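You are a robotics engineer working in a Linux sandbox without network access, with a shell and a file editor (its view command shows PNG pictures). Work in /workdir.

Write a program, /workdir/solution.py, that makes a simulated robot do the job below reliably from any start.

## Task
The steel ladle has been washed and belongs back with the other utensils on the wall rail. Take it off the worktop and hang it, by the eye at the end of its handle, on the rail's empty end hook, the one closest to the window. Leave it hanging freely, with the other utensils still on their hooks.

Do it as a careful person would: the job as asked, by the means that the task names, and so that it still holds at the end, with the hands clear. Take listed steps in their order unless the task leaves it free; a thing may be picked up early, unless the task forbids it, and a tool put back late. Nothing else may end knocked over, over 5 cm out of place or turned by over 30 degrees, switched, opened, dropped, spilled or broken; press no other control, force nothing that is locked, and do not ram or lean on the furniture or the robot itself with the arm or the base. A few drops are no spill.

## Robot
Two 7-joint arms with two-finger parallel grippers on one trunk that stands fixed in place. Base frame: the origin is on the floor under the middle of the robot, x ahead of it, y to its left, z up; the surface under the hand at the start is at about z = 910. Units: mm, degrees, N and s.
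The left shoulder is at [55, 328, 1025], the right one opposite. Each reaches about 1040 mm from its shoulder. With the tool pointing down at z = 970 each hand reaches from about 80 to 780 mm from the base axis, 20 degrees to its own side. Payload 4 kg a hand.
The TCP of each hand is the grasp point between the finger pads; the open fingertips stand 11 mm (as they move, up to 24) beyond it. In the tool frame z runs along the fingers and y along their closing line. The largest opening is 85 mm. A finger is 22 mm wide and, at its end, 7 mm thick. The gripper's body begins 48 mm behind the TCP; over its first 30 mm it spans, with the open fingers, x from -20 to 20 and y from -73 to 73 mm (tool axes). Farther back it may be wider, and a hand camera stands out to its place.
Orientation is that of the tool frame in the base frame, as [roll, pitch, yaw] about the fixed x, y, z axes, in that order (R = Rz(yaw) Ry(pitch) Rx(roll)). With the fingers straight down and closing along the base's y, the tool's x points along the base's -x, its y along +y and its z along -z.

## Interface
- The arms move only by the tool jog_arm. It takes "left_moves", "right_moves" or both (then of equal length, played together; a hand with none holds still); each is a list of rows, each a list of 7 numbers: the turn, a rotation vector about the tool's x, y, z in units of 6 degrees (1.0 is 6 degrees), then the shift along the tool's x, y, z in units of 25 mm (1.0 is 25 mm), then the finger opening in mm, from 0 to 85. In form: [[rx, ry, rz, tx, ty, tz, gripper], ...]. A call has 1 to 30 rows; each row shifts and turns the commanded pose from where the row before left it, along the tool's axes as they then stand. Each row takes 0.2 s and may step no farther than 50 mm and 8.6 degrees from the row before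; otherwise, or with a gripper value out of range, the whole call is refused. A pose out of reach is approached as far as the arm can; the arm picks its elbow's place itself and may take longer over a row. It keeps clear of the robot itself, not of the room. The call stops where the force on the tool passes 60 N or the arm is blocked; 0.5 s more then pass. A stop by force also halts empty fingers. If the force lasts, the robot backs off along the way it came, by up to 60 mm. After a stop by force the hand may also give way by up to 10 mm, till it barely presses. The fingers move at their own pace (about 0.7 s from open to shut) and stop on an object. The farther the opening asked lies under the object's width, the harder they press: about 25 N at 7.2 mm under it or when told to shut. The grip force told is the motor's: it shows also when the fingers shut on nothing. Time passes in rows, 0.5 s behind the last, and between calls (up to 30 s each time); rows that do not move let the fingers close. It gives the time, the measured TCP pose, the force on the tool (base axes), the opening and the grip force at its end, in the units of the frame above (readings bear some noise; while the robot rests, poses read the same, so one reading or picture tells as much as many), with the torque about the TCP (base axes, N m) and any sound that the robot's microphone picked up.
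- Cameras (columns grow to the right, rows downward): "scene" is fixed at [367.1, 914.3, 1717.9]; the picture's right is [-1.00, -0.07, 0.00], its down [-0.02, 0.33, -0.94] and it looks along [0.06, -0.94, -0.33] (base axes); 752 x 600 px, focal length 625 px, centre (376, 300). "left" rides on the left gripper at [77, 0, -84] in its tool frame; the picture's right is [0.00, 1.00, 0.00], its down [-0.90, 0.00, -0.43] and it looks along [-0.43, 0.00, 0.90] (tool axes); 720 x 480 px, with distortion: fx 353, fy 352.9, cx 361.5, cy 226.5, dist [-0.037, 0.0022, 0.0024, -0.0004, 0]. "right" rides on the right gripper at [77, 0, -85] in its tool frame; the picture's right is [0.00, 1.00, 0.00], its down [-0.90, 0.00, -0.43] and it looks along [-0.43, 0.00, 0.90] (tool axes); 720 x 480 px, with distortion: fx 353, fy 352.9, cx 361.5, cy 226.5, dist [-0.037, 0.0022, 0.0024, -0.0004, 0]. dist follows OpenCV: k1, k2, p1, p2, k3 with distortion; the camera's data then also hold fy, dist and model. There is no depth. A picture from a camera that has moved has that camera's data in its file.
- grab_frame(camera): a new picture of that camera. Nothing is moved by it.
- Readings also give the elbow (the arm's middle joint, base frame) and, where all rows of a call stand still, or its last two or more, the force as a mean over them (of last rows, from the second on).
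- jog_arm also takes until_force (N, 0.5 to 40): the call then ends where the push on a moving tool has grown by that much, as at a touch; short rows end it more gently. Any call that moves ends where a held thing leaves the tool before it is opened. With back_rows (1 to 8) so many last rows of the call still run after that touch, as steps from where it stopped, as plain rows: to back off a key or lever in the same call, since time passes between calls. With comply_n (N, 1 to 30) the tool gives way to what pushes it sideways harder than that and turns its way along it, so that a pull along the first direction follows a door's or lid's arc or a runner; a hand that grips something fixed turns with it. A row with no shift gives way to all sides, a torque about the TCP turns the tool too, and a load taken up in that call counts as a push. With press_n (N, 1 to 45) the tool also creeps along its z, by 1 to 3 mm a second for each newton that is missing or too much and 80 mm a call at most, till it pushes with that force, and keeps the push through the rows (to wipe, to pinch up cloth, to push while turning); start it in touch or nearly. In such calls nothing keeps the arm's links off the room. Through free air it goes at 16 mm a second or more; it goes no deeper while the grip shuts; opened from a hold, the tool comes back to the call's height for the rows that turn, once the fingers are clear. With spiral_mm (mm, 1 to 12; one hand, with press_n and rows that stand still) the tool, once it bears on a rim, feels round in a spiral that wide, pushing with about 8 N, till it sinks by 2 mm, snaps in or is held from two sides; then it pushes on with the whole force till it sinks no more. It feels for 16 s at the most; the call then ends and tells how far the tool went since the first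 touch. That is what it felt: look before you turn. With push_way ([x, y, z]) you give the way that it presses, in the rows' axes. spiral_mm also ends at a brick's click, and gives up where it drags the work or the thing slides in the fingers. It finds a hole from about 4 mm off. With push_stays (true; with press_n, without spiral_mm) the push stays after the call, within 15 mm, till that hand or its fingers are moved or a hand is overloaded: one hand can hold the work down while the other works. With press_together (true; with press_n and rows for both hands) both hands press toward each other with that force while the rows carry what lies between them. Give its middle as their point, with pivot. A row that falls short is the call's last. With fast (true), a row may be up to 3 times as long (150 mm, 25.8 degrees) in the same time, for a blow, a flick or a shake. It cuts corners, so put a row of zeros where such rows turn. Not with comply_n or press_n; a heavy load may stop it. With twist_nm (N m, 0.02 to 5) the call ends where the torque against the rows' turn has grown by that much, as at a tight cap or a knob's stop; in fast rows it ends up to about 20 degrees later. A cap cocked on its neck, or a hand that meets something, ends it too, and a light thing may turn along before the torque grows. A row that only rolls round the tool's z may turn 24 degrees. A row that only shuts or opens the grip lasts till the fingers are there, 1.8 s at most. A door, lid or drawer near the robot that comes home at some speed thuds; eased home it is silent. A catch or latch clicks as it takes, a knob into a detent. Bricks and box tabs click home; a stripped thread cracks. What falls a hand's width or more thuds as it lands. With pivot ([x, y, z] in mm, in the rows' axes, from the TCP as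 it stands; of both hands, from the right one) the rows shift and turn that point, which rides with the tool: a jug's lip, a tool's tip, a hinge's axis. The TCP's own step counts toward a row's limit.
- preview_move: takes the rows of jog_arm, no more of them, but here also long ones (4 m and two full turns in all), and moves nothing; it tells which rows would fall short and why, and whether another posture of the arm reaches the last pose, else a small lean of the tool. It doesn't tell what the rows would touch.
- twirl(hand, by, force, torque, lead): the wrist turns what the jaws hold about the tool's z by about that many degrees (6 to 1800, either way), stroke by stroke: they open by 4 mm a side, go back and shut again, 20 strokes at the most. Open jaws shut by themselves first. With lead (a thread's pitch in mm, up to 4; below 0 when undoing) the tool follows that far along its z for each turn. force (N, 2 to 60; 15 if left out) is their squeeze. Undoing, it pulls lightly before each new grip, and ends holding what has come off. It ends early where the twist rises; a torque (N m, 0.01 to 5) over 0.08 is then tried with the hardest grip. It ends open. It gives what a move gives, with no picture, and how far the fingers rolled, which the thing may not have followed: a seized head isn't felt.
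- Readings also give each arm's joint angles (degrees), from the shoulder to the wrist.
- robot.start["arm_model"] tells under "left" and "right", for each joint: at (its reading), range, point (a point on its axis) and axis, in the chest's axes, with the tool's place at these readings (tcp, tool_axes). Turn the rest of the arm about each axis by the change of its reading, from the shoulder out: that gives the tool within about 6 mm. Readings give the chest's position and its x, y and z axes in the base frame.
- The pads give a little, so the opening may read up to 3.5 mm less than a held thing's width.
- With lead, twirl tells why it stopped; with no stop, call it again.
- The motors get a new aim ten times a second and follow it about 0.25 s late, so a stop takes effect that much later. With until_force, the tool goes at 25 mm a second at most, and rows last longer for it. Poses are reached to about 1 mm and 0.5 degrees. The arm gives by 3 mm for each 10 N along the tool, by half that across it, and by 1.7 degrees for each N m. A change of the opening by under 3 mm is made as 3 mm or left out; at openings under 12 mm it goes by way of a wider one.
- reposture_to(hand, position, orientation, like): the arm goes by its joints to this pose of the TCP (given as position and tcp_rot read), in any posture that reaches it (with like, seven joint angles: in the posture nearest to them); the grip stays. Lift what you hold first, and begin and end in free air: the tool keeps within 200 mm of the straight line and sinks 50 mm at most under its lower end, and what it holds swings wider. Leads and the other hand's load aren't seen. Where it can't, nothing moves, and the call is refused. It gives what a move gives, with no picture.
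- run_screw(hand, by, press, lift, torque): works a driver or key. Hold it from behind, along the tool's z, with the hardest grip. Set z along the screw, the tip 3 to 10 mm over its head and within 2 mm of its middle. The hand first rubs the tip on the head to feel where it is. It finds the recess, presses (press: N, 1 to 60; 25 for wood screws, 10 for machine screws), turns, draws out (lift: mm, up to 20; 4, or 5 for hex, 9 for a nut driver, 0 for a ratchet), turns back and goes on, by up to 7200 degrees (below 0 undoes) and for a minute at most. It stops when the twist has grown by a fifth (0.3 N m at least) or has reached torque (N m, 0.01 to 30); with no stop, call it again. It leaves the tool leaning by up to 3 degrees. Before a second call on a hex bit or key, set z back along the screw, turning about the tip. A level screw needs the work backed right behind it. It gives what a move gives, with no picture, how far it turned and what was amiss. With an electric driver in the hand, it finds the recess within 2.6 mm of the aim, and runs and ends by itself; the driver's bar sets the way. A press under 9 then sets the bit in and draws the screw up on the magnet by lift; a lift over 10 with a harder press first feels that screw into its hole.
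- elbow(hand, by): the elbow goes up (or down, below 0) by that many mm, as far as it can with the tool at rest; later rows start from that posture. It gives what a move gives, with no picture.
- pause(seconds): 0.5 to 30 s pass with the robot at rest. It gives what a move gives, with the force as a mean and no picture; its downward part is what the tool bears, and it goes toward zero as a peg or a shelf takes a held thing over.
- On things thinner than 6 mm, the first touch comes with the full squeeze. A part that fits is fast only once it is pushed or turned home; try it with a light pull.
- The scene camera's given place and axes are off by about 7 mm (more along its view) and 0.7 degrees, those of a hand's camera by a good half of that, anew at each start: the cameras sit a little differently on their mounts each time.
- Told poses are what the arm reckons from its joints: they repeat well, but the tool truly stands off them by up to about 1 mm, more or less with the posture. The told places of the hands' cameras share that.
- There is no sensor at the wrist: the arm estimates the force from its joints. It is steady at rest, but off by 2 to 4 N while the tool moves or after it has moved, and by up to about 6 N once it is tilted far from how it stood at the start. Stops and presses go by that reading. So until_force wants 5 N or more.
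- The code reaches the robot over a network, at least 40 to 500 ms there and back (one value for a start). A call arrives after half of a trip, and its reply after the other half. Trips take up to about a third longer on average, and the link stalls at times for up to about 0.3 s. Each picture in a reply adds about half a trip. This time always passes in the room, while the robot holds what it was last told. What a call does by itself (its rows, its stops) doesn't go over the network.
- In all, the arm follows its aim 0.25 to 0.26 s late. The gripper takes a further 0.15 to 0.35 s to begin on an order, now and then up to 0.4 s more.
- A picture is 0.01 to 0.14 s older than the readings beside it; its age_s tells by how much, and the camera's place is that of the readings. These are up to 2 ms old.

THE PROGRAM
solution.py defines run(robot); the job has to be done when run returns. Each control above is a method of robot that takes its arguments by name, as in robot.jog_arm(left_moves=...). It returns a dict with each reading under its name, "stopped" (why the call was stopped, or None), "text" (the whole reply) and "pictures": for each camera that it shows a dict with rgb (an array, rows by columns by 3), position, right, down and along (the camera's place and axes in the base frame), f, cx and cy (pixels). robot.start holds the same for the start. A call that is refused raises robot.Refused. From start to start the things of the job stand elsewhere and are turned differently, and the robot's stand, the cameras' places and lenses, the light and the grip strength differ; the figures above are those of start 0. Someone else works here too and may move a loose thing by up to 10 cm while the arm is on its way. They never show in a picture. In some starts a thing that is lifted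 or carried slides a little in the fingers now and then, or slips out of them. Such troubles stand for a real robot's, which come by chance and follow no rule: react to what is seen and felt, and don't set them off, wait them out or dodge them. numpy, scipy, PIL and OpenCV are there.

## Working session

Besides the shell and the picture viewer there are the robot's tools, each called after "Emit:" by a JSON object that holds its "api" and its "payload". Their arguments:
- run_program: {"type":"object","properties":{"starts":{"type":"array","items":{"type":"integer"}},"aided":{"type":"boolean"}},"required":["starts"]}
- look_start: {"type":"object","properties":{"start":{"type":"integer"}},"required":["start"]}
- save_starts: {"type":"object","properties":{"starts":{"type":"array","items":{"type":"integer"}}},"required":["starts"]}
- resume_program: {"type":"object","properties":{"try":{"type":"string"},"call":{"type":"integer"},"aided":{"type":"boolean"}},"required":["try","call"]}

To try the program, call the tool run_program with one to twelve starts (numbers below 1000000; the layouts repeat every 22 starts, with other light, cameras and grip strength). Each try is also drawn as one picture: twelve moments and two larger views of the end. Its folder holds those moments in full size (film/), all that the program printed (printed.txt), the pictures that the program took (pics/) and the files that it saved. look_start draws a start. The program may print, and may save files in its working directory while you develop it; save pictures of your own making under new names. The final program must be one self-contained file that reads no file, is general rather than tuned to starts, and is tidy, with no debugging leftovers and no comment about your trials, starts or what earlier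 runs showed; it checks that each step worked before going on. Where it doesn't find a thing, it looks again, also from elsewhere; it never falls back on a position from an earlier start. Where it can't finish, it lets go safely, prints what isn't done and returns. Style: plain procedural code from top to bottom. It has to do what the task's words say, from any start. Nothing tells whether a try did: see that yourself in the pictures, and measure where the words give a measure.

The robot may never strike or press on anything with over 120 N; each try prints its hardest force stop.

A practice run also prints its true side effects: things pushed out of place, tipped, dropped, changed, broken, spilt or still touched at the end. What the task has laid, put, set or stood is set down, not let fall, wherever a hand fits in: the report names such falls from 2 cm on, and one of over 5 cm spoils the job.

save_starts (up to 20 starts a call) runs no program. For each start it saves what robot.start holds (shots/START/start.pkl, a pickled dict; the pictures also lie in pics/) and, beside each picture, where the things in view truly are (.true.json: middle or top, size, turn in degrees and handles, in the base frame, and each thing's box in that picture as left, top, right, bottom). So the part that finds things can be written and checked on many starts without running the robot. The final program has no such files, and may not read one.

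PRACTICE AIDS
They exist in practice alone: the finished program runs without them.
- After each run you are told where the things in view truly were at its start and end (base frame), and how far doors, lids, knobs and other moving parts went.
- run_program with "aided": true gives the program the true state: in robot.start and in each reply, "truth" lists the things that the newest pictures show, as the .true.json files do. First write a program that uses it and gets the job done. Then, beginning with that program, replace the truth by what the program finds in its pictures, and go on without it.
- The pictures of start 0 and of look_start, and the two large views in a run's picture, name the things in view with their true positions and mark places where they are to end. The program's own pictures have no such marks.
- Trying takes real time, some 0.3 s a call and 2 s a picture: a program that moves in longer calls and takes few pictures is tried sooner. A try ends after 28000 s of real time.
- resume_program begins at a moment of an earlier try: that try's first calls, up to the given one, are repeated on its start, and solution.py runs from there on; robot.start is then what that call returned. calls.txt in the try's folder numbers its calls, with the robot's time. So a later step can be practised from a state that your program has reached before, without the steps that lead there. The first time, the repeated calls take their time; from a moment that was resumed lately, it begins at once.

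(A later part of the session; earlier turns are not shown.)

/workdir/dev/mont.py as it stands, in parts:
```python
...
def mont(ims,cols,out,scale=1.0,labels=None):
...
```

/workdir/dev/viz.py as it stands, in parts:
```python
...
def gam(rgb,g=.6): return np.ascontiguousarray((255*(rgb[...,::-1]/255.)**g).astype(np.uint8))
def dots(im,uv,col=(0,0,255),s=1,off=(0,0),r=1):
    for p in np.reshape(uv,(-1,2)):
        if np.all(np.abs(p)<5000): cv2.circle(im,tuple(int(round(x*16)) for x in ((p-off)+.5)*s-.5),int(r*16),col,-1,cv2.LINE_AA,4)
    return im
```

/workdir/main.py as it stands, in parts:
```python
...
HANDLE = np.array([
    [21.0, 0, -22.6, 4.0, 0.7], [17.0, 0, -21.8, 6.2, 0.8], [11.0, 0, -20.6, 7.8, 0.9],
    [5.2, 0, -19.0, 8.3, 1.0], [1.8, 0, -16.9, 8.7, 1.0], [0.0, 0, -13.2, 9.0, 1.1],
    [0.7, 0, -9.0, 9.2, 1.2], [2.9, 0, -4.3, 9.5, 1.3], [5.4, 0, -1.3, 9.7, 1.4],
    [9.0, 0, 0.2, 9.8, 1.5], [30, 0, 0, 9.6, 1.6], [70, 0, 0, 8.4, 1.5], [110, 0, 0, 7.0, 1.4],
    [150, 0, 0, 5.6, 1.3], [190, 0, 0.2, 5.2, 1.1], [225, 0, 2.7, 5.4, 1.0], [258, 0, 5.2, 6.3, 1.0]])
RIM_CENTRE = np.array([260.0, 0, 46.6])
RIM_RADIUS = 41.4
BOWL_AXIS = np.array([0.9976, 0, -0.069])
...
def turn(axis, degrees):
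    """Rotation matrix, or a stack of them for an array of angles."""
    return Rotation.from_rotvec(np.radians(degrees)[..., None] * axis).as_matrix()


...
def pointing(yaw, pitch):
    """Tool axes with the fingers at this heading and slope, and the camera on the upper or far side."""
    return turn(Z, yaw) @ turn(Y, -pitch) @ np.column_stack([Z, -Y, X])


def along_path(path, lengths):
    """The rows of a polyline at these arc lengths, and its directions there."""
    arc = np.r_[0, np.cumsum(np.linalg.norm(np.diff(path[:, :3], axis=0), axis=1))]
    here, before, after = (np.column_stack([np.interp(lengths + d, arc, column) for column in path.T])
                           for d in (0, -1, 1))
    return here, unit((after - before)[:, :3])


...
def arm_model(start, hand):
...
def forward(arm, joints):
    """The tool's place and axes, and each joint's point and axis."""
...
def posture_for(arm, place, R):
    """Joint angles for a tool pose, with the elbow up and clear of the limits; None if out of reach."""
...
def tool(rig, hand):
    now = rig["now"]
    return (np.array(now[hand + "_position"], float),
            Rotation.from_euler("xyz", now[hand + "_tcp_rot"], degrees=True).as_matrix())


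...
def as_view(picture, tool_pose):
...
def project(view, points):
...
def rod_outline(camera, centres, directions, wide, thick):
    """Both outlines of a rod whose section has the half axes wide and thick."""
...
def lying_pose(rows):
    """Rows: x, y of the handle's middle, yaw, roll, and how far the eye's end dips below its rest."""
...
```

```bash
cd /workdir && cat dev/e5.py dev/wrap.py dev/base.py dev/viz.py dev/mont.py; ls dev runs
```

```text
def run(robot):
    rig={"robot":robot,"now":robot.start,"grip":{"left":OPEN,"right":OPEN},"arms":{h:arm_model(robot.start,h) for h in("left","right")},"mount":{"left":np.zeros(4)}}
    first={h:as_view(robot.start["pictures"][h],tool(rig,h)) for h in("left","right")}
    hook=find_hook(rig,first["right"]);print('HOOK',hook)
    travel(rig,'right',np.array([600,-500,1560.]),pointing(0,10))
    rig['mount']['left']=mount_error([first['left']])
    views=[look_down_at(rig,'left',s) for s in([350,150],[370,-30],[370,-210])]
    views=[v for v in views if v]
    lie,q=search_ladle(views)
    L=robot.truth;a=np.radians(L['yaw']);u=np.array([np.cos(a),np.sin(a),0]);c=np.array(L['centre'])
    v=[look_down_at(rig,'left',c,s) for s in(-60,60)]
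    lie,q=search_ladle(v)
    at=(130,150,170,190)[int(abs(L['yaw']))%4];print('AT',at)
    for k in range(3):
        L=robot.truth;a=np.radians(L['yaw']);u=np.array([np.cos(a),np.sin(a),0]);g=np.array(L['centre'])+u*(at-155);R=pointing(L['yaw']+180,-90)
        g[2]=1035
        if not travel(rig,'left',g,R): print('UNREACH');return
        look(rig,'left')
        g[2]=975;jog(rig,'left',g,R,step=5,until_force=8);look(rig,'left')
        if np.linalg.norm(np.subtract(robot.truth['centre'],L['centre']))<3: break
        print('MOVED');g[2]=1035;jog(rig,'left',g,R)
    rig['grip']['left']=40.
    g[2]=940;jog(rig,'left',g,R,step=5,until_force=8)
    g[2]=926;jog(rig,'left',g,R,step=1.2,until_force=6)
    shift(rig,'left',Z*2.8);set_grip(rig,'left',0);look(rig,'left')
    shift(rig,'left',Z*100,step=15);look(rig,'left')
    travel(rig,'left',np.array([550,60,1190.]),pointing(-38,0));look(rig,'left')
    robot.pause(seconds=5);look(rig,'left')

import pickle as _pk, time as _tm
LOG=[]
class _Spy:
    def __init__(s,r): s.r=r;s.start=r.start;s.Refused=r.Refused;s.truth=None;s.n=0;s.note(r.start)
    def note(s,out):
        for t in out.get('truth',[]):
            if t['name']=='ladle': s.truth={k:t[k] for k in('centre','yaw','tilt')}
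    def __getattr__(s,name):
        def call(**kw):
            s.n+=1
            try: out=getattr(s.r,name)(**kw)
            except s.Refused as e:
                print('   REFUSED',name,kw.get('hand'),np.round(kw.get('like',[0])),e);raise
            s.note(out)
            if name=='grab_frame':
                h=kw['camera'];p=dict(out['pictures'][h]);p['rgb']=cv2.imencode('.png',p['rgb'])[1]
                LOG.append(dict(hand=h,pic=p,now={k:v for k,v in s.now.items() if k not in('pictures','truth')},truth=s.truth,n=s.n))
                print(f'   #{s.n} pic {len(LOG)-1} {h}',s.truth)
            elif name!='preview_move':
                s.now=out;h=kw.get('hand') or ('left' if 'left_moves' in kw else 'right')
                extra=[l for l in out['text'].split('\n') if not l.startswith(('left_','right_','clock','chest','left joints','right joints'))]
                print(f"   #{s.n} {out['clock']} {name[:3]} {h[0]}",np.round(out[h+'_position'],1).tolist(),np.round(out[h+'_joint angles']).astype(int).tolist(),'w',out[h+'_gripper_width'],'F',out[h+'_force'],*[e[:130] for e in extra])
            return out
        return call
def _spy(name):
    f=globals()[name]
    def g(*a,**k):
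        t=_tm.time();r=f(*a,**k)
        def sh(x):
            if isinstance(x,tuple): return [sh(y) for y in x]
            if isinstance(x,np.ndarray) and x.shape==(3,3): return np.round(Rotation.from_matrix(x).as_euler('xyz',degrees=True),1).tolist()
            if isinstance(x,(np.ndarray,float)): return np.round(x,2).tolist()
            return x
        print('  ',name,sh(r),f'{_tm.time()-t:.1f}s');return r
    globals()[name]=g
for _n in('mount_error','search_hook','refine_hook','search_ladle','refine_ladle','fit_held','see_in_right','see_in_left','see_hanging'):
    if _n in globals(): _spy(_n)
_run=run
def run(robot):
    try: _run(_Spy(robot))
    finally: _pk.dump(LOG,open('log.pkl','wb'))
import numpy as np, cv2, pickle
from scipy.spatial.transform import Rotation as Rot

def unit(v):
    v=np.asarray(v,float); return v/np.linalg.norm(v)
def pose(st,hand):
    return np.array(st[hand+'_position'],float), Rot.from_euler('xyz',st[hand+'_tcp_rot'],degrees=True).as_matrix()
def rows_to(p0,R0,p1,R1,grip,step=45.,turn=8.):
    rv=Rot.from_matrix(R0.T@R1).as_rotvec()
    n=int(max(1,np.ceil(np.linalg.norm(p1-p0)/step),np.ceil(np.degrees(np.linalg.norm(rv))/turn)))
    rows=[];R=R0
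    for i in range(n):
        rows.append([*(np.degrees(rv)/n/6),*(R.T@(p1-p0)/n/25),grip])
        R=R@Rot.from_rotvec(rv/n).as_matrix()
    return [[float(x) for x in r] for r in rows]
def go(robot,st,hand,p,R,grip,step=45.,turn=8.,**kw):
    p0,R0=pose(st,hand)
    rows=rows_to(p0,R0,np.asarray(p,float),R,grip,step,turn)
    for i in range(0,len(rows),30):
        st=robot.jog_arm(**{hand+'_moves':rows[i:i+30]},**kw)
        if st['stopped']: break
    p2,R2=pose(st,hand)
    print('go',hand,np.round(p),'err',np.round(p2-p,1),round(np.degrees(Rot.from_matrix(R2.T@R).magnitude()),1),st['stopped'],st[hand+'_joint angles'],st[hand+'_force'],st[hand+'_gripper_width'],st['clock'])
    return st
def frame(z,x):
    z=unit(z);x=np.asarray(x,float);x=unit(x-z*(x@z));return np.column_stack([x,np.cross(z,x),z])
CAM_P=np.array([77,0,-84.5]); CAM_R=np.column_stack([[0,1,0],[-.9026,0,-.4305],[-.4305,0,.9026]])
def look_pose(cam,target,down):
    a=unit(np.asarray(target,float)-cam);d=np.asarray(down,float);d=unit(d-a*(d@a))
    C=np.column_stack([np.cross(d,a),d,a]);R=C@CAM_R.T
    R=Rot.from_matrix(R).as_matrix()
    return np.asarray(cam,float)-R@CAM_P,R

def rotm(axis,a):
    x,y,z=axis;K=np.array([[0,-z,y],[z,0,-x],[-y,x,0]])
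    return np.eye(3)+np.sin(a)*K+(1-np.cos(a))*K@K
def arm_of(start,hand):
    m=start['arm_model'][hand];c=np.array(start['chest position'])
    ax=np.array(m['axis']);ax/=np.linalg.norm(ax,axis=1)[:,None]
    return dict(at=np.array(m['at']),range=np.array(m['range']),point=np.array(m['point'])+c,axis=ax,tcp=np.array(m['tcp'])+c,R=Rot.from_matrix(np.array(m['tool_axes']).T).as_matrix())
def fk(arm,q):
    R=np.eye(3);t=np.zeros(3);P=[];A=[]
    for p,a,d in zip(arm['point'],arm['axis'],np.radians(q-arm['at'])):
        P.append(R@p+t);A.append(R@a)
        R=R@rotm(a,d);t=P[-1]-R@p
    return R@arm['tcp']+t,R@arm['R'],np.array(P),np.array(A)
def ik(arm,q,p,R,iters=60,centre=0.05):
    q=np.array(q,float);lo,hi=arm['range'].T;mid=(lo+hi)/2;half=(hi-lo)/2
    for i in range(iters):
        pp,RR,P,A=fk(arm,q)
        e=np.r_[(p-pp)/300,Rot.from_matrix(R@RR.T).as_rotvec()]
        J=np.vstack([np.cross(A,pp-P).T/300,A.T])
        Ji=J.T@np.linalg.inv(J@J.T+1e-3*np.eye(6))
        g=-((q-mid)/half)**7*(centre if i<iters-8 else 0)*4
        dq=Ji@e+(np.eye(7)-Ji@J)@g
        dq*=min(1,0.4/(np.abs(dq).max()+1e-9))
        q=np.clip(q+np.degrees(dq),lo,hi)
    pp,RR,P,A=fk(arm,q)
    err=np.linalg.norm(p-pp)+300*Rot.from_matrix(R@RR.T).magnitude()
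    return q,err,min((q-lo).min(),(hi-q).min())
def iks(arm,p,R,n=20,seed=0):
    rng=np.random.default_rng(seed);out=[]
    for i in range(n):
        q,e,m=ik(arm,rng.uniform(*arm['range'].T)*.9,p,R)
        if e<2: out.append((m,q,fk(arm,q)[2][3]))
    out.sort(key=lambda a:-a[0]);return out
def euler(R): return [float(x) for x in Rot.from_matrix(R).as_euler('xyz',degrees=True)]
def repost(robot,st,hand,p,R,near=True,minm=8):
    arm=arm_of(robot.start,hand);q0=np.array(st[hand+'_joint angles'])
    c=[(m,q,e) for m,q,e in iks(arm,np.array(p,float),R,12) if m>minm and e[2]>1200]
    q,e,m=ik(arm,q0,np.array(p,float),R)
    if e<2 and m>minm:c.append((m,q,None))
    if not c: print('no ik',np.round(p));return st,False
    c.sort(key=lambda a:np.abs(a[1]-q0).sum()-3*a[0])
    try:
        st=robot.reposture_to(hand=hand,position=[float(x) for x in p],orientation=euler(R),like=[float(x) for x in c[0][1]])
    except robot.Refused as ex:
        print('refused',ex);return st,False
    p2,R2=pose(st,hand)
    print('rp',hand,np.round(p),'err',np.round(p2-p,1),round(np.degrees(Rot.from_matrix(R2.T@R).magnitude()),1),st['stopped'],st[hand+'_joint angles'],np.round(c[0][1]),st['clock'])
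    return st,True
def project(pic,P):
    d=np.asarray(P,float)-pic['position'];z=d@pic['along'];z=np.where(z>1,z,1)
    x=d@pic['right']/z;y=d@pic['down']/z
    k1,k2,p1,p2,k3=pic.get('dist',np.zeros(5));r=np.minimum(x*x+y*y,3)
    s=1+r*(k1+r*(k2+r*k3))
    xd=x*s+2*p1*x*y+p2*(r+2*x*x);yd=y*s+p1*(r+2*y*y)+2*p2*x*y
    return np.stack([pic['f']*xd+pic['cx'],pic.get('fy',pic['f'])*yd+pic['cy']],-1)
def ray(pic,uv):
    K=np.array([[pic['f'],0,pic['cx']],[0,pic.get('fy',pic['f']),pic['cy']],[0,0,1]])
    n=cv2.undistortPoints(np.asarray(uv,float).reshape(-1,1,2),K,np.array(pic.get('dist',np.zeros(5)),float)).reshape(-1,2)
    return n[:,:1]*pic['right']+n[:,1:]*pic['down']+pic['along']
def aim(yaw,pitch):
    y,p=np.radians([yaw,pitch]);return frame([np.cos(y)*np.cos(p),np.sin(y)*np.cos(p),np.sin(p)],[0,0,1])
def down(az):
    return frame([0,0,-1],[np.cos(np.radians(az)),np.sin(np.radians(az)),0])
def natural(robot,st,hand,p,R,seed):
    q,e,m=ik(arm_of(robot.start,hand),seed,np.array(p,float),R)
    st=robot.reposture_to(hand=hand,position=[float(x) for x in p],orientation=euler(R),like=[float(x) for x in q])
    print('nat',hand,st[hand+'_joint angles'],np.round(q),round(e),st['stopped'],st['clock']);return st
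def hold(robot,hand,grip,n=5):
    st=robot.jog_arm(**{hand+'_moves':[[0,0,0,0,0,0,grip]]*n})
    print('hold',hand,st[hand+'_gripper_width'],st[hand+'_gripper_force'],st[hand+'_force'],st[hand+'_wrist_torque'],st['stopped']);return st
def natural(robot,st,hand,p,R,seed,piece=60):
    arm=arm_of(robot.start,hand)
    q,e,m=ik(arm,seed,np.array(p,float),R);q0=np.array(st[hand+'_joint angles'])
    n=int(np.ceil(np.abs(q-q0).max()/piece))
    for i in range(1,n+1):
        qq=q0+(q-q0)*i/n;pp,RR,_,_=fk(arm,qq)
        try:
            st=robot.reposture_to(hand=hand,position=[float(x) for x in pp],orientation=euler(RR),like=[float(x) for x in qq])
            print('nat',hand,st[hand+'_joint angles'],np.round(qq),round(e),st['stopped'],st['clock'])
        except robot.Refused as ex: print('refused',np.round(qq),ex)
    return st
import sys;sys.path.insert(0,'dev')
from base import *
from mont import mont
def plane(pic,o,a,b,w,h,s,g=.6,grid=10):
    X,Y=np.meshgrid(np.arange(-w,w,1/s),np.arange(-h,h,1/s))
    uv=project(pic,o+X[...,None]*a+Y[...,None]*b).astype(np.float32)
    im=cv2.remap(pic['rgb'][...,::-1].copy(),uv[...,0],uv[...,1],cv2.INTER_CUBIC)
    im=(255*(im/255.)**g).astype(np.uint8)
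    if grid:
        o=im.copy()
        for k in range(-w,w,grid): cv2.line(o,(int((k+w)*s),0),(int((k+w)*s),int(2*h*s)),(0,0,255) if k==0 else (200,100,0),1)
        for k in range(-h,h,grid): cv2.line(o,(0,int((k+h)*s)),(int(2*w*s),int((k+h)*s)),(0,0,255) if k==0 else (200,100,0),1)
        im=cv2.addWeighted(im,.6,o,.4,0)
    return im
def gam(rgb,g=.6): return np.ascontiguousarray((255*(rgb[...,::-1]/255.)**g).astype(np.uint8))
def dots(im,uv,col=(0,0,255),s=1,off=(0,0),r=1):
    for p in np.reshape(uv,(-1,2)):
        if np.all(np.abs(p)<5000): cv2.circle(im,tuple(int(round(x*16)) for x in ((p-off)+.5)*s-.5),int(r*16),col,-1,cv2.LINE_AA,4)
    return im
import sys,cv2,numpy as np
def mont(ims,cols,out,scale=1.0,labels=None):
    ims=[cv2.resize(i,None,fx=scale,fy=scale,interpolation=cv2.INTER_AREA if scale<1 else cv2.INTER_CUBIC) if scale!=1 else i.copy() for i in ims]
    h=max(i.shape[0] for i in ims);w=max(i.shape[1] for i in ims)
    rows=(len(ims)+cols-1)//cols
    M=np.zeros((rows*h,cols*w,3),np.uint8)
    for k,i in enumerate(ims):
        if i.ndim==2:i=cv2.cvtColor(i,cv2.COLOR_GRAY2BGR)
        i=np.ascontiguousarray(i)
        cv2.putText(i,str(labels[k]) if labels else str(k),(4,16),0,.55,(0,255,255),1)
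        M[k//cols*h:k//cols*h+i.shape[0],k%cols*w:k%cols*w+i.shape[1]]=i
    cv2.imwrite(out,M)
if __name__=='__main__':
    mont([cv2.imread(f) for f in sys.argv[4:]],int(sys.argv[1]),sys.argv[3],float(sys.argv[2]))
dev:
base.py
c1.py
c2.py
c3.py
e1.py
e2.py
e3.py
e4.py
e5.py
eng.py
k1.py
k2.py
k3.py
ladle.pkl
mont.py
viz.py
wrap.py
z1.py
z2.py
z3.py
z4.py
z5.py

runs:
003_start3
004_start16
005_start16
006_start5
007_start5
008_start1
009_start13
009_start16
009_start6
009_start7
```

```bash
cd /workdir && for s in 16 7 6 13; do echo == $s; grep -E "hook|HOOK|ladle|mount" runs/009_start$s/printed.txt | cut -c1-200; done; cat > dev/ld.py <<'E'
import sys;sys.path.insert(0,'dev');sys.path.insert(0,'.')
import pickle,numpy as np,cv2,time
from main import *
from viz import gam,dots,plane
from mont import mont
def load(run):
    L=pickle.load(open(f'runs/{run}/log.pkl','rb'))
    for e in L:
        e['pic']['rgb']=cv2.imdecode(e['pic']['rgb'],1)
    return L
def view(e):
    return as_view(e['pic'],tool({'now':e['now']},e['hand']))
def outline(v,origin,axes,lengths=np.r_[np.arange(0,40,2),np.arange(42,290,5)],bowl=True):
    section,runs=along_path(HANDLE,lengths)
    wide,thick=section[:,3:4]*Y,np.cross(runs,Y)*section[:,4:5]
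    cam=((v['position']-origin)@axes)[None,None]
    p,_=rod_outline(cam,section[:,:3],runs,wide,thick);p=p[0]
    if bowl:
        a=np.linspace(0,2*np.pi,48,endpoint=False)[:,None]
        p=np.vstack([p,RIM_CENTRE+RIM_RADIUS*(np.cos(a)*Y+np.sin(a)*np.cross(BOWL_AXIS,Y))])
    return project(v,origin+p@axes.T)
E
cat > dev/t1.py <<'E'
from ld import *
L=load('009_start13')
ims=[]
o,a=lying_pose(np.array([[160.6,-447.9,-0.9,36,-0.3]]))
for i in (6,7,8,9,10,11):
    v=view(L[i]);im=gam(v['rgb']);dots(im,outline(v,o[0],a[0]));ims.append(im);print(L[i]['truth'])
mont(ims,2,'pics/a.png')
E
python3 dev/t1.py
```

```text
== 16
   mount_error [0.97, -3.73, -1.66, 0.13] 0.5s
   search_hook [[842.12, -429.59, 1554.66], 0.65] 2.3s
   refine_hook [[842.72, -429.81, 1553.72], 0.6] 0.2s
HOOK [ 842.72228489 -429.81171007 1553.7227915 ]
   mount_error [0.11, 0.15, -0.28, 0.13] 0.1s
   search_ladle [[404.49, 12.35, 264.4, -2.57, -1.09], 0.4] 3.4s
   search_ladle [[407.58, 12.55, -94.58, 4.19, 0.91], 0.47] 1.6s
== 7
   mount_error [2.91, -3.67, -2.95, 0.18] 0.5s
   search_hook [[791.72, -479.22, 1553.02], 0.65] 2.2s
   refine_hook [[793.04, -479.58, 1553.13], 0.65] 0.2s
HOOK [ 793.04099706 -479.57883066 1553.13370059]
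   mount_error [-0.45, 1.8, 10.54, 0.56] 0.1s
   search_ladle [[314.13, -282.86, 56.57, 6.72, 2.09], 0.46] 3.6s
   search_ladle [[315.98, -283.14, 55.73, 2.96, 0.61], 0.53] 1.7s
== 6
   mount_error [-0.98, 0.05, 2.33, 0.03] 0.4s
   search_hook [[791.81, -429.97, 1555.61], 0.68] 2.0s
   refine_hook [[792.39, -430.29, 1554.47], 0.65] 0.2s
HOOK [ 792.38887062 -430.2866673  1554.46973661]
   mount_error [-0.75, -2.88, 1.84, -0.25] 0.1s
   search_ladle [[287.77, 11.76, -19.27, 0.29, 2.83], 0.56] 3.6s
   search_ladle [[288.03, 12.61, -19.18, 2.09, 2.74], 0.51] 1.6s
== 13
   mount_error [2.67, 2.13, -7.07, 0.25] 0.4s
   search_hook [[891.93, -428.72, 1556.16], 0.65] 1.9s
   refine_hook [[891.53, -430.39, 1553.95], 0.62] 0.2s
HOOK [ 891.53452777 -430.38688297 1553.94538491]
   mount_error [-2.59, 0.66, 3.35, 0.54] 0.1s
   search_ladle [[422.83, -213.06, -173.61, -3.08, 0.81], 0.42] 3.5s
   search_ladle [[160.62, -447.88, -0.94, 36.4, -0.33], 0.45] 1.7s
{'centre': [422.0, -215.0, 954.0], 'yaw': -174.0, 'tilt': 0}
{'centre': [422.0, -215.0, 954.0], 'yaw': -174.0, 'tilt': 0}
{'centre': [422.0, -215.0, 954.0], 'yaw': -174.0, 'tilt': 0}
{'centre': [422.0, -215.0, 954.0], 'yaw': -174.0, 'tilt': 0}
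{'centre': [422.0, -215.0, 954.0], 'yaw': -174.0, 'tilt': 0}
{'centre': [422.0, -215.0, 954.0], 'yaw': -174.0, 'tilt': 0}
```

View /workdir/pics/a.png

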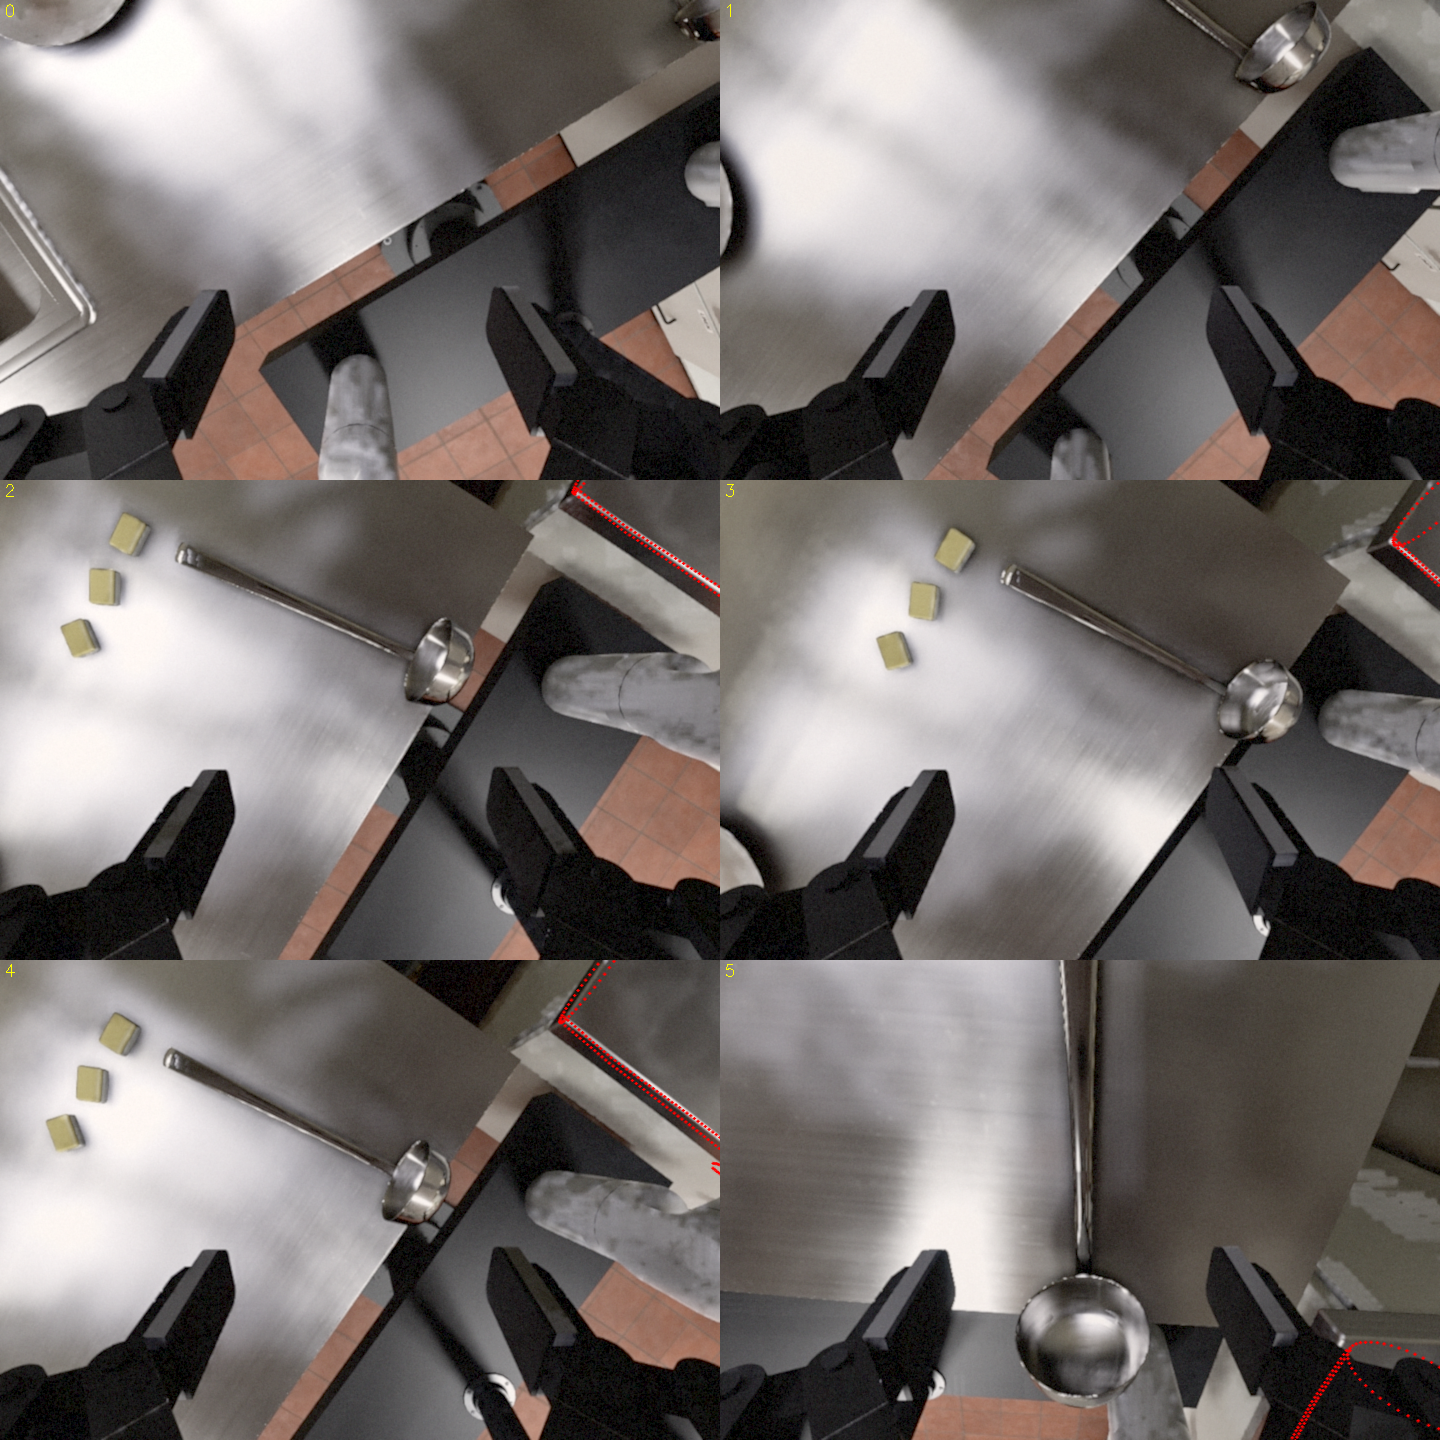

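```bash
cd /workdir && cat > dev/t2.py <<'E'
from ld import *
import json,glob
st=pickle.load(open('shots/0/start.pkl','rb'))
A={h:arm_model(st,h) for h in('left','right')}
print(A['left']['range'].tolist())
def path(h,q0,q1):
    P=np.array([forward(A[h],q0+(q1-q0)*t)[0] for t in np.linspace(0,1,21)])
    Rz=np.array([forward(A[h],q0+(q1-q0)*t)[1][2,0] for t in np.linspace(0,1,21)])
    return f'x<{P[:,0].max():.0f} z>{P[:,2].min():.0f} y {P[:,1].min():.0f}..{P[:,1].max():.0f} dq {np.abs(q1-q0).max():.0f}'
def Q(h,p,R):
    return posture_for(A[h],np.array(p,float),R)
def sh(q): return None if q is None else np.round(q).astype(int).tolist()
H=np.array([550,60,1190.]);RH=pointing(-38,0)
qH=Q('left',H,RH);print('handover',sh(qH))
for back,up,pit in((90,0,0),(90,110,0),(90,60,15),(70,100,5),(90,80,10)):
    print(back,up,pit,sh(Q('left',H-RH[:,2]*back+Z*up,pointing(-38,pit))))
for W in ([430,60,1130],[450,40,1100],[400,60,1120]):
    qW=Q('left',W,pointing(-38,-90));print(W,sh(qW),path('left',qW,qH))
qW=Q('left',[430,60,1130],pointing(-38,-90))
for s in range(21):
    f=sorted(glob.glob(f'shots/{s}/pics/*.true.json'))
    T=None
    for g in f:
        d=json.load(open(g));d=d if isinstance(d,list) else d.get('things',d)
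        for t in d:
            if t['name']=='ladle':T=t
    if T is None: print(s,'none');continue
    c=np.array(T['centre'],float);R=pointing(T['yaw']+180,-90)
    qs=[Q('left',[c[0],c[1],z],R) for z in(935,1035,1095)]
    print(s,c[:2],T['yaw'],[sh(q) for q in qs[1:]],path('left',qs[1],qW) if qs[1] is not None else '', 'R',sh(Q('right',[c[0],c[1],1035],R)) if c[1]<-100 else '')
E
python3 dev/t2.py
```

```text
[[-175.0, 175.0], [-126.0, 126.0], [-175.0, 175.0], [2.0, 145.0], [-175.0, 175.0], [-117.0, 117.0], [-175.0, 175.0]]
handover [17, 9, -1, 133, 25, -55, -15]
90 0 0 None
90 110 0 [10, -15, 2, 130, 54, -38, -47]
90 60 15 None
70 100 5 [11, -9, 0, 133, 39, -47, -31]
90 80 10 None
[430, 60, 1130] [36, 20, 0, 66, 0, 94, 2] x<630 z>1082 y 59..70 dq 149
[450, 40, 1100] [36, 24, 0, 66, 0, 90, 2] x<635 z>1064 y 40..63 dq 145
[400, 60, 1120] [38, 17, 0, 73, 0, 90, 0] x<614 z>1075 y 57..65 dq 146
0 [329. -74.] 2.0 [[56, 25, -1, 76, 0, 79, 121], [56, 24, -1, 67, 0, 89, 122]] x<430 z>1035 y -74..60 dq 119 R 
1 [ 446. -176.] 110.0 [[53, 51, 0, 29, 0, 100, 17], None] x<459 z>1035 y -176..60 dq 37 R [22, 16, 0, 90, 0, 74, -92]
2 [ 291. -232.] -26.0 [[67, 44, -2, 42, 2, 93, 138], [67, 47, -2, 26, 1, 107, 138]] x<430 z>1035 y -232..60 dq 136 R [24, -7, 1, 115, 0, 72, 131]
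3 [ 398. -115.] 79.0 [[53, 36, 0, 58, 0, 86, 48], [53, 36, 0, 47, 0, 97, 48]] x<431 z>1035 y -115..60 dq 46 R [33, 14, 1, 93, 0, 74, -133]
4 [269.  83.] 96.0 [[50, 4, 0, 105, 0, 71, 34], [50, 2, 0, 96, 0, 83, 34]] x<430 z>1035 y 57..83 dq 39 R 
5 [301.  27.] 76.0 [[51, 12, 0, 95, 0, 73, 53], [51, 10, 0, 86, 0, 84, 53]] x<430 z>1035 y 27..60 dq 51 R 
6 [286.  12.] -19.0 [[52, 12, -3, 95, 1, 73, 144], [52, 11, -2, 85, 0, 84, 144]] x<430 z>1035 y 12..60 dq 142 R 
7 [ 317. -284.] 56.0 [None, None]  R [9, -5, -1, 113, 0, 72, -134]
8 [310.  28.] -98.0 [[51, 12, 1, 94, 0, 73, -132], [51, 11, 1, 85, 0, 84, -132]] x<430 z>1035 y 28..60 dq 134 R 
9 [ 372. -197.] 6.0 [[59, 45, 0, 40, 0, 94, 115], [59, 48, 0, 23, 0, 109, 115]] x<433 z>1035 y -197..60 dq 113 R [19, 6, -5, 103, 0, 72, 163]
10 [254.   9.] -94.0 [[61, 10, 3, 97, 0, 73, -144], [60, 9, 2, 88, 0, 83, -144]] x<430 z>1035 y 8..60 dq 146 R 
11 [425. -56.] -172.0 [[46, 31, 0, 66, 0, 83, -54], [46, 31, 0, 55, 0, 94, -54]] x<433 z>1035 y -56..60 dq 56 R 
12 [ 291. -172.] -124.0 [[66, 35, 1, 60, 0, 85, -121], [65, 35, 1, 49, 0, 96, -121]] x<430 z>1035 y -172..60 dq 123 R [34, -2, 0, 111, 0, 71, 22]
13 [ 422. -215.] -174.0 [[56, 57, 0, 16, 0, 107, -62], None] x<456 z>1035 y -215..60 dq 64 R [17, 11, 0, 96, 0, 73, -11]
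14 [ 338. -206.] 161.0 [[62, 44, 0, 44, 0, 93, -43], [62, 46, 0, 28, 0, 106, -43]] x<430 z>1035 y -206..60 dq 45 R [24, 1, 0, 108, 0, 71, -43]
15 [285. 220.] 77.0 [[26, -7, 0, 115, 0, 72, 77], [26, -8, 0, 105, 0, 83, 77]] x<430 z>1035 y 60..220 dq 75 R 
16 [405.   9.] -95.0 [[44, 23, 1, 79, -1, 78, -127], [44, 22, 1, 70, 0, 88, -127]] x<430 z>1035 y 9..60 dq 129 R 
17 [411. -40.] -24.0 [[42, 29, -8, 71, 4, 81, 154], [42, 28, -8, 61, 4, 91, 155]] x<430 z>1035 y -40..60 dq 152 R 
18 [463. -91.] 124.0 [[46, 40, 0, 51, 0, 89, 10], [46, 41, 0, 38, 0, 101, 10]] x<463 z>1035 y -91..60 dq 20 R 
19 [288. 175.] 83.0 [[34, -3, 0, 112, 0, 71, 63], [34, -5, 0, 102, 0, 83, 63]] x<430 z>1035 y 60..175 dq 61 R 
20 [372. -35.] -78.0 [[53, 24, 6, 78, -2, 78, -149], [53, 23, 5, 68, -2, 89, -150]] x<430 z>1035 y -35..60 dq 151 R 
```

```bash
cd /workdir && cat > dev/t3.py <<'E'
from ld import *
st=pickle.load(open('shots/0/start.pkl','rb'))
A={h:arm_model(st,h) for h in('left','right')}
def Q(h,p,R): return posture_for(A[h],np.array(p,float),R)
def sh(q): return None if q is None else np.round(q).astype(int).tolist()
def path(h,q0,q1):
    F=[forward(A[h],q0+(q1-q0)*t) for t in np.linspace(0,1,21)]
    P=np.array([f[0] for f in F]);up=np.array([np.degrees(np.arccos((f[1]@[np.cos(.349),0,np.sin(.349)])[2])) for f in F])
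    return f'x<{P[:,0].max():.0f} z>{P[:,2].min():.0f} y {P[:,1].min():.0f}..{P[:,1].max():.0f} dq {np.abs(q1-q0).max():.0f} lean {up.max():.0f}'
for H,yaw in(([550,60,1190],-38),([570,40,1230],-42),([570,30,1260],-45),([560,40,1280],-45)):
    H=np.array(H,float);RH=pointing(yaw,0);print('==',H,yaw,sh(Q('left',H,RH)))
    print('  left back',sh(Q('left',H-RH[:,2]*60,RH)),sh(Q('left',H-RH[:,2]*80+Z*110,RH)))
    RR=pointing(yaw+90,20);T=H+Z*85+RH[:,2]*15-5*RR[:,2]
    print('  right',sh(Q('right',T,RR)),sh(Q('right',T-RR[:,2]*100,RR)),[sh(Q('right',T-pointing(yaw+90+d,20)[:,2]*110,pointing(yaw+90+d,20))) for d in(-25,25)])
    q0=Q('right',T,RR)
    q1=Q('right',[620,-260,1380],pointing(15,20));print('  via',sh(q1),path('right',q0,q1))
    for hk in([792,-430],[892,-480]):
        R=turn(X,-11)@pointing(0,20)
        q2=Q('right',[hk[0]-90,hk[1],1515],R);print('  hook',sh(q2),path('right',q1,q2),sh(Q('right',[hk[0],hk[1],1490],R)))
    qp=Q('right',[600,-500,1560],pointing(0,10));print('  park',sh(qp),path('right',qp,Q('right',T-RR[:,2]*100,RR)) if Q('right',T-RR[:,2]*100,RR) is not None else '')
E
python3 dev/t3.py
```

```text
== [ 550.   60. 1190.] -38 [17, 9, -1, 133, 25, -55, -15]
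  left back None [12, -14, 2, 129, 52, -37, -45]
  right [24, 22, 0, 120, 27, -76, -17] [14, 20, -2, 136, 34, -90, -13] [[53, 19, 0, 140, -24, -91, 9], [-4, 32, -4, 111, 70, -97, -36]]
  via [-1, 2, 0, 121, 19, -55, -17] x<625 z>1273 y -260..47 dq 26 lean 1
  hook [-19, 8, 0, 88, 41, -34, -33] x<702 z>1380 y -430..-260 dq 33 lean 11 [-16, 20, -1, 76, 36, -32, -27]
  hook [-21, 23, 0, 66, 50, -31, -43] x<802 z>1380 y -480..-260 dq 54 lean 11 [-17, 37, 2, 48, 52, -26, -47]
  park [-37, -2, -1, 81, 88, -35, -95] x<649 z>1239 y -500..-27 dq 82 lean 14
== [ 570.   40. 1230.] -42 [16, 8, -1, 124, 36, -48, -25]
  left back [9, 1, -1, 132, 42, -52, -29] [8, -10, 1, 119, 66, -38, -60]
  right [23, 17, 0, 117, 25, -68, -19] [14, 13, -1, 133, 31, -81, -18] [[52, 12, 0, 136, -28, -82, 15], [-5, 27, -2, 110, 67, -95, -41]]
  via [-1, 2, 0, 121, 19, -55, -17] x<625 z>1313 y -260..26 dq 25 lean 0
  hook [-19, 8, 0, 88, 41, -34, -33] x<702 z>1380 y -430..-260 dq 33 lean 11 [-16, 20, -1, 76, 36, -32, -27]
  hook [-21, 23, 0, 66, 50, -31, -43] x<802 z>1380 y -480..-260 dq 54 lean 11 [-17, 37, 2, 48, 52, -26, -47]
  park [-37, -2, -1, 81, 88, -35, -95] x<642 z>1279 y -500..-43 dq 78 lean 13
== [ 570.   30. 1260.] -45 [15, 6, 0, 119, 44, -45, -35]
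  left back [8, 0, 0, 126, 51, -49, -39] [5, -10, 0, 112, 75, -41, -70]
  right [24, 13, 0, 115, 22, -62, -18] [16, 7, -1, 132, 28, -74, -19] [[55, 8, 0, 133, -34, -77, 22], [-5, 22, -1, 112, 65, -92, -44]]
  via [-1, 2, 0, 121, 19, -55, -17] x<623 z>1343 y -260..16 dq 25 lean 0
  hook [-19, 8, 0, 88, 41, -34, -33] x<702 z>1380 y -430..-260 dq 33 lean 11 [-16, 20, -1, 76, 36, -32, -27]
  hook [-21, 23, 0, 66, 50, -31, -43] x<802 z>1380 y -480..-260 dq 54 lean 11 [-17, 37, 2, 48, 52, -26, -47]
  park [-37, -2, -1, 81, 88, -35, -95] x<635 z>1309 y -500..-50 dq 77 lean 11
== [ 560.   40. 1280.] -45 [14, 3, 0, 119, 49, -43, -40]
  left back [7, -4, 0, 125, 57, -48, -45] [2, -12, -1, 110, 80, -43, -77]
  right [26, 11, 0, 114, 21, -58, -18] [19, 4, 0, 131, 26, -69, -19] [[58, 5, 0, 130, -37, -74, 27], [-3, 19, -1, 112, 64, -90, -46]]
  via [-1, 2, 0, 121, 19, -55, -17] x<622 z>1363 y -260..26 dq 28 lean 0
  hook [-19, 8, 0, 88, 41, -34, -33] x<702 z>1380 y -430..-260 dq 33 lean 11 [-16, 20, -1, 76, 36, -32, -27]
  hook [-21, 23, 0, 66, 50, -31, -43] x<802 z>1380 y -480..-260 dq 54 lean 11 [-17, 37, 2, 48, 52, -26, -47]
  park [-37, -2, -1, 81, 88, -35, -95] x<631 z>1329 y -500..-40 dq 76 lean 11
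```

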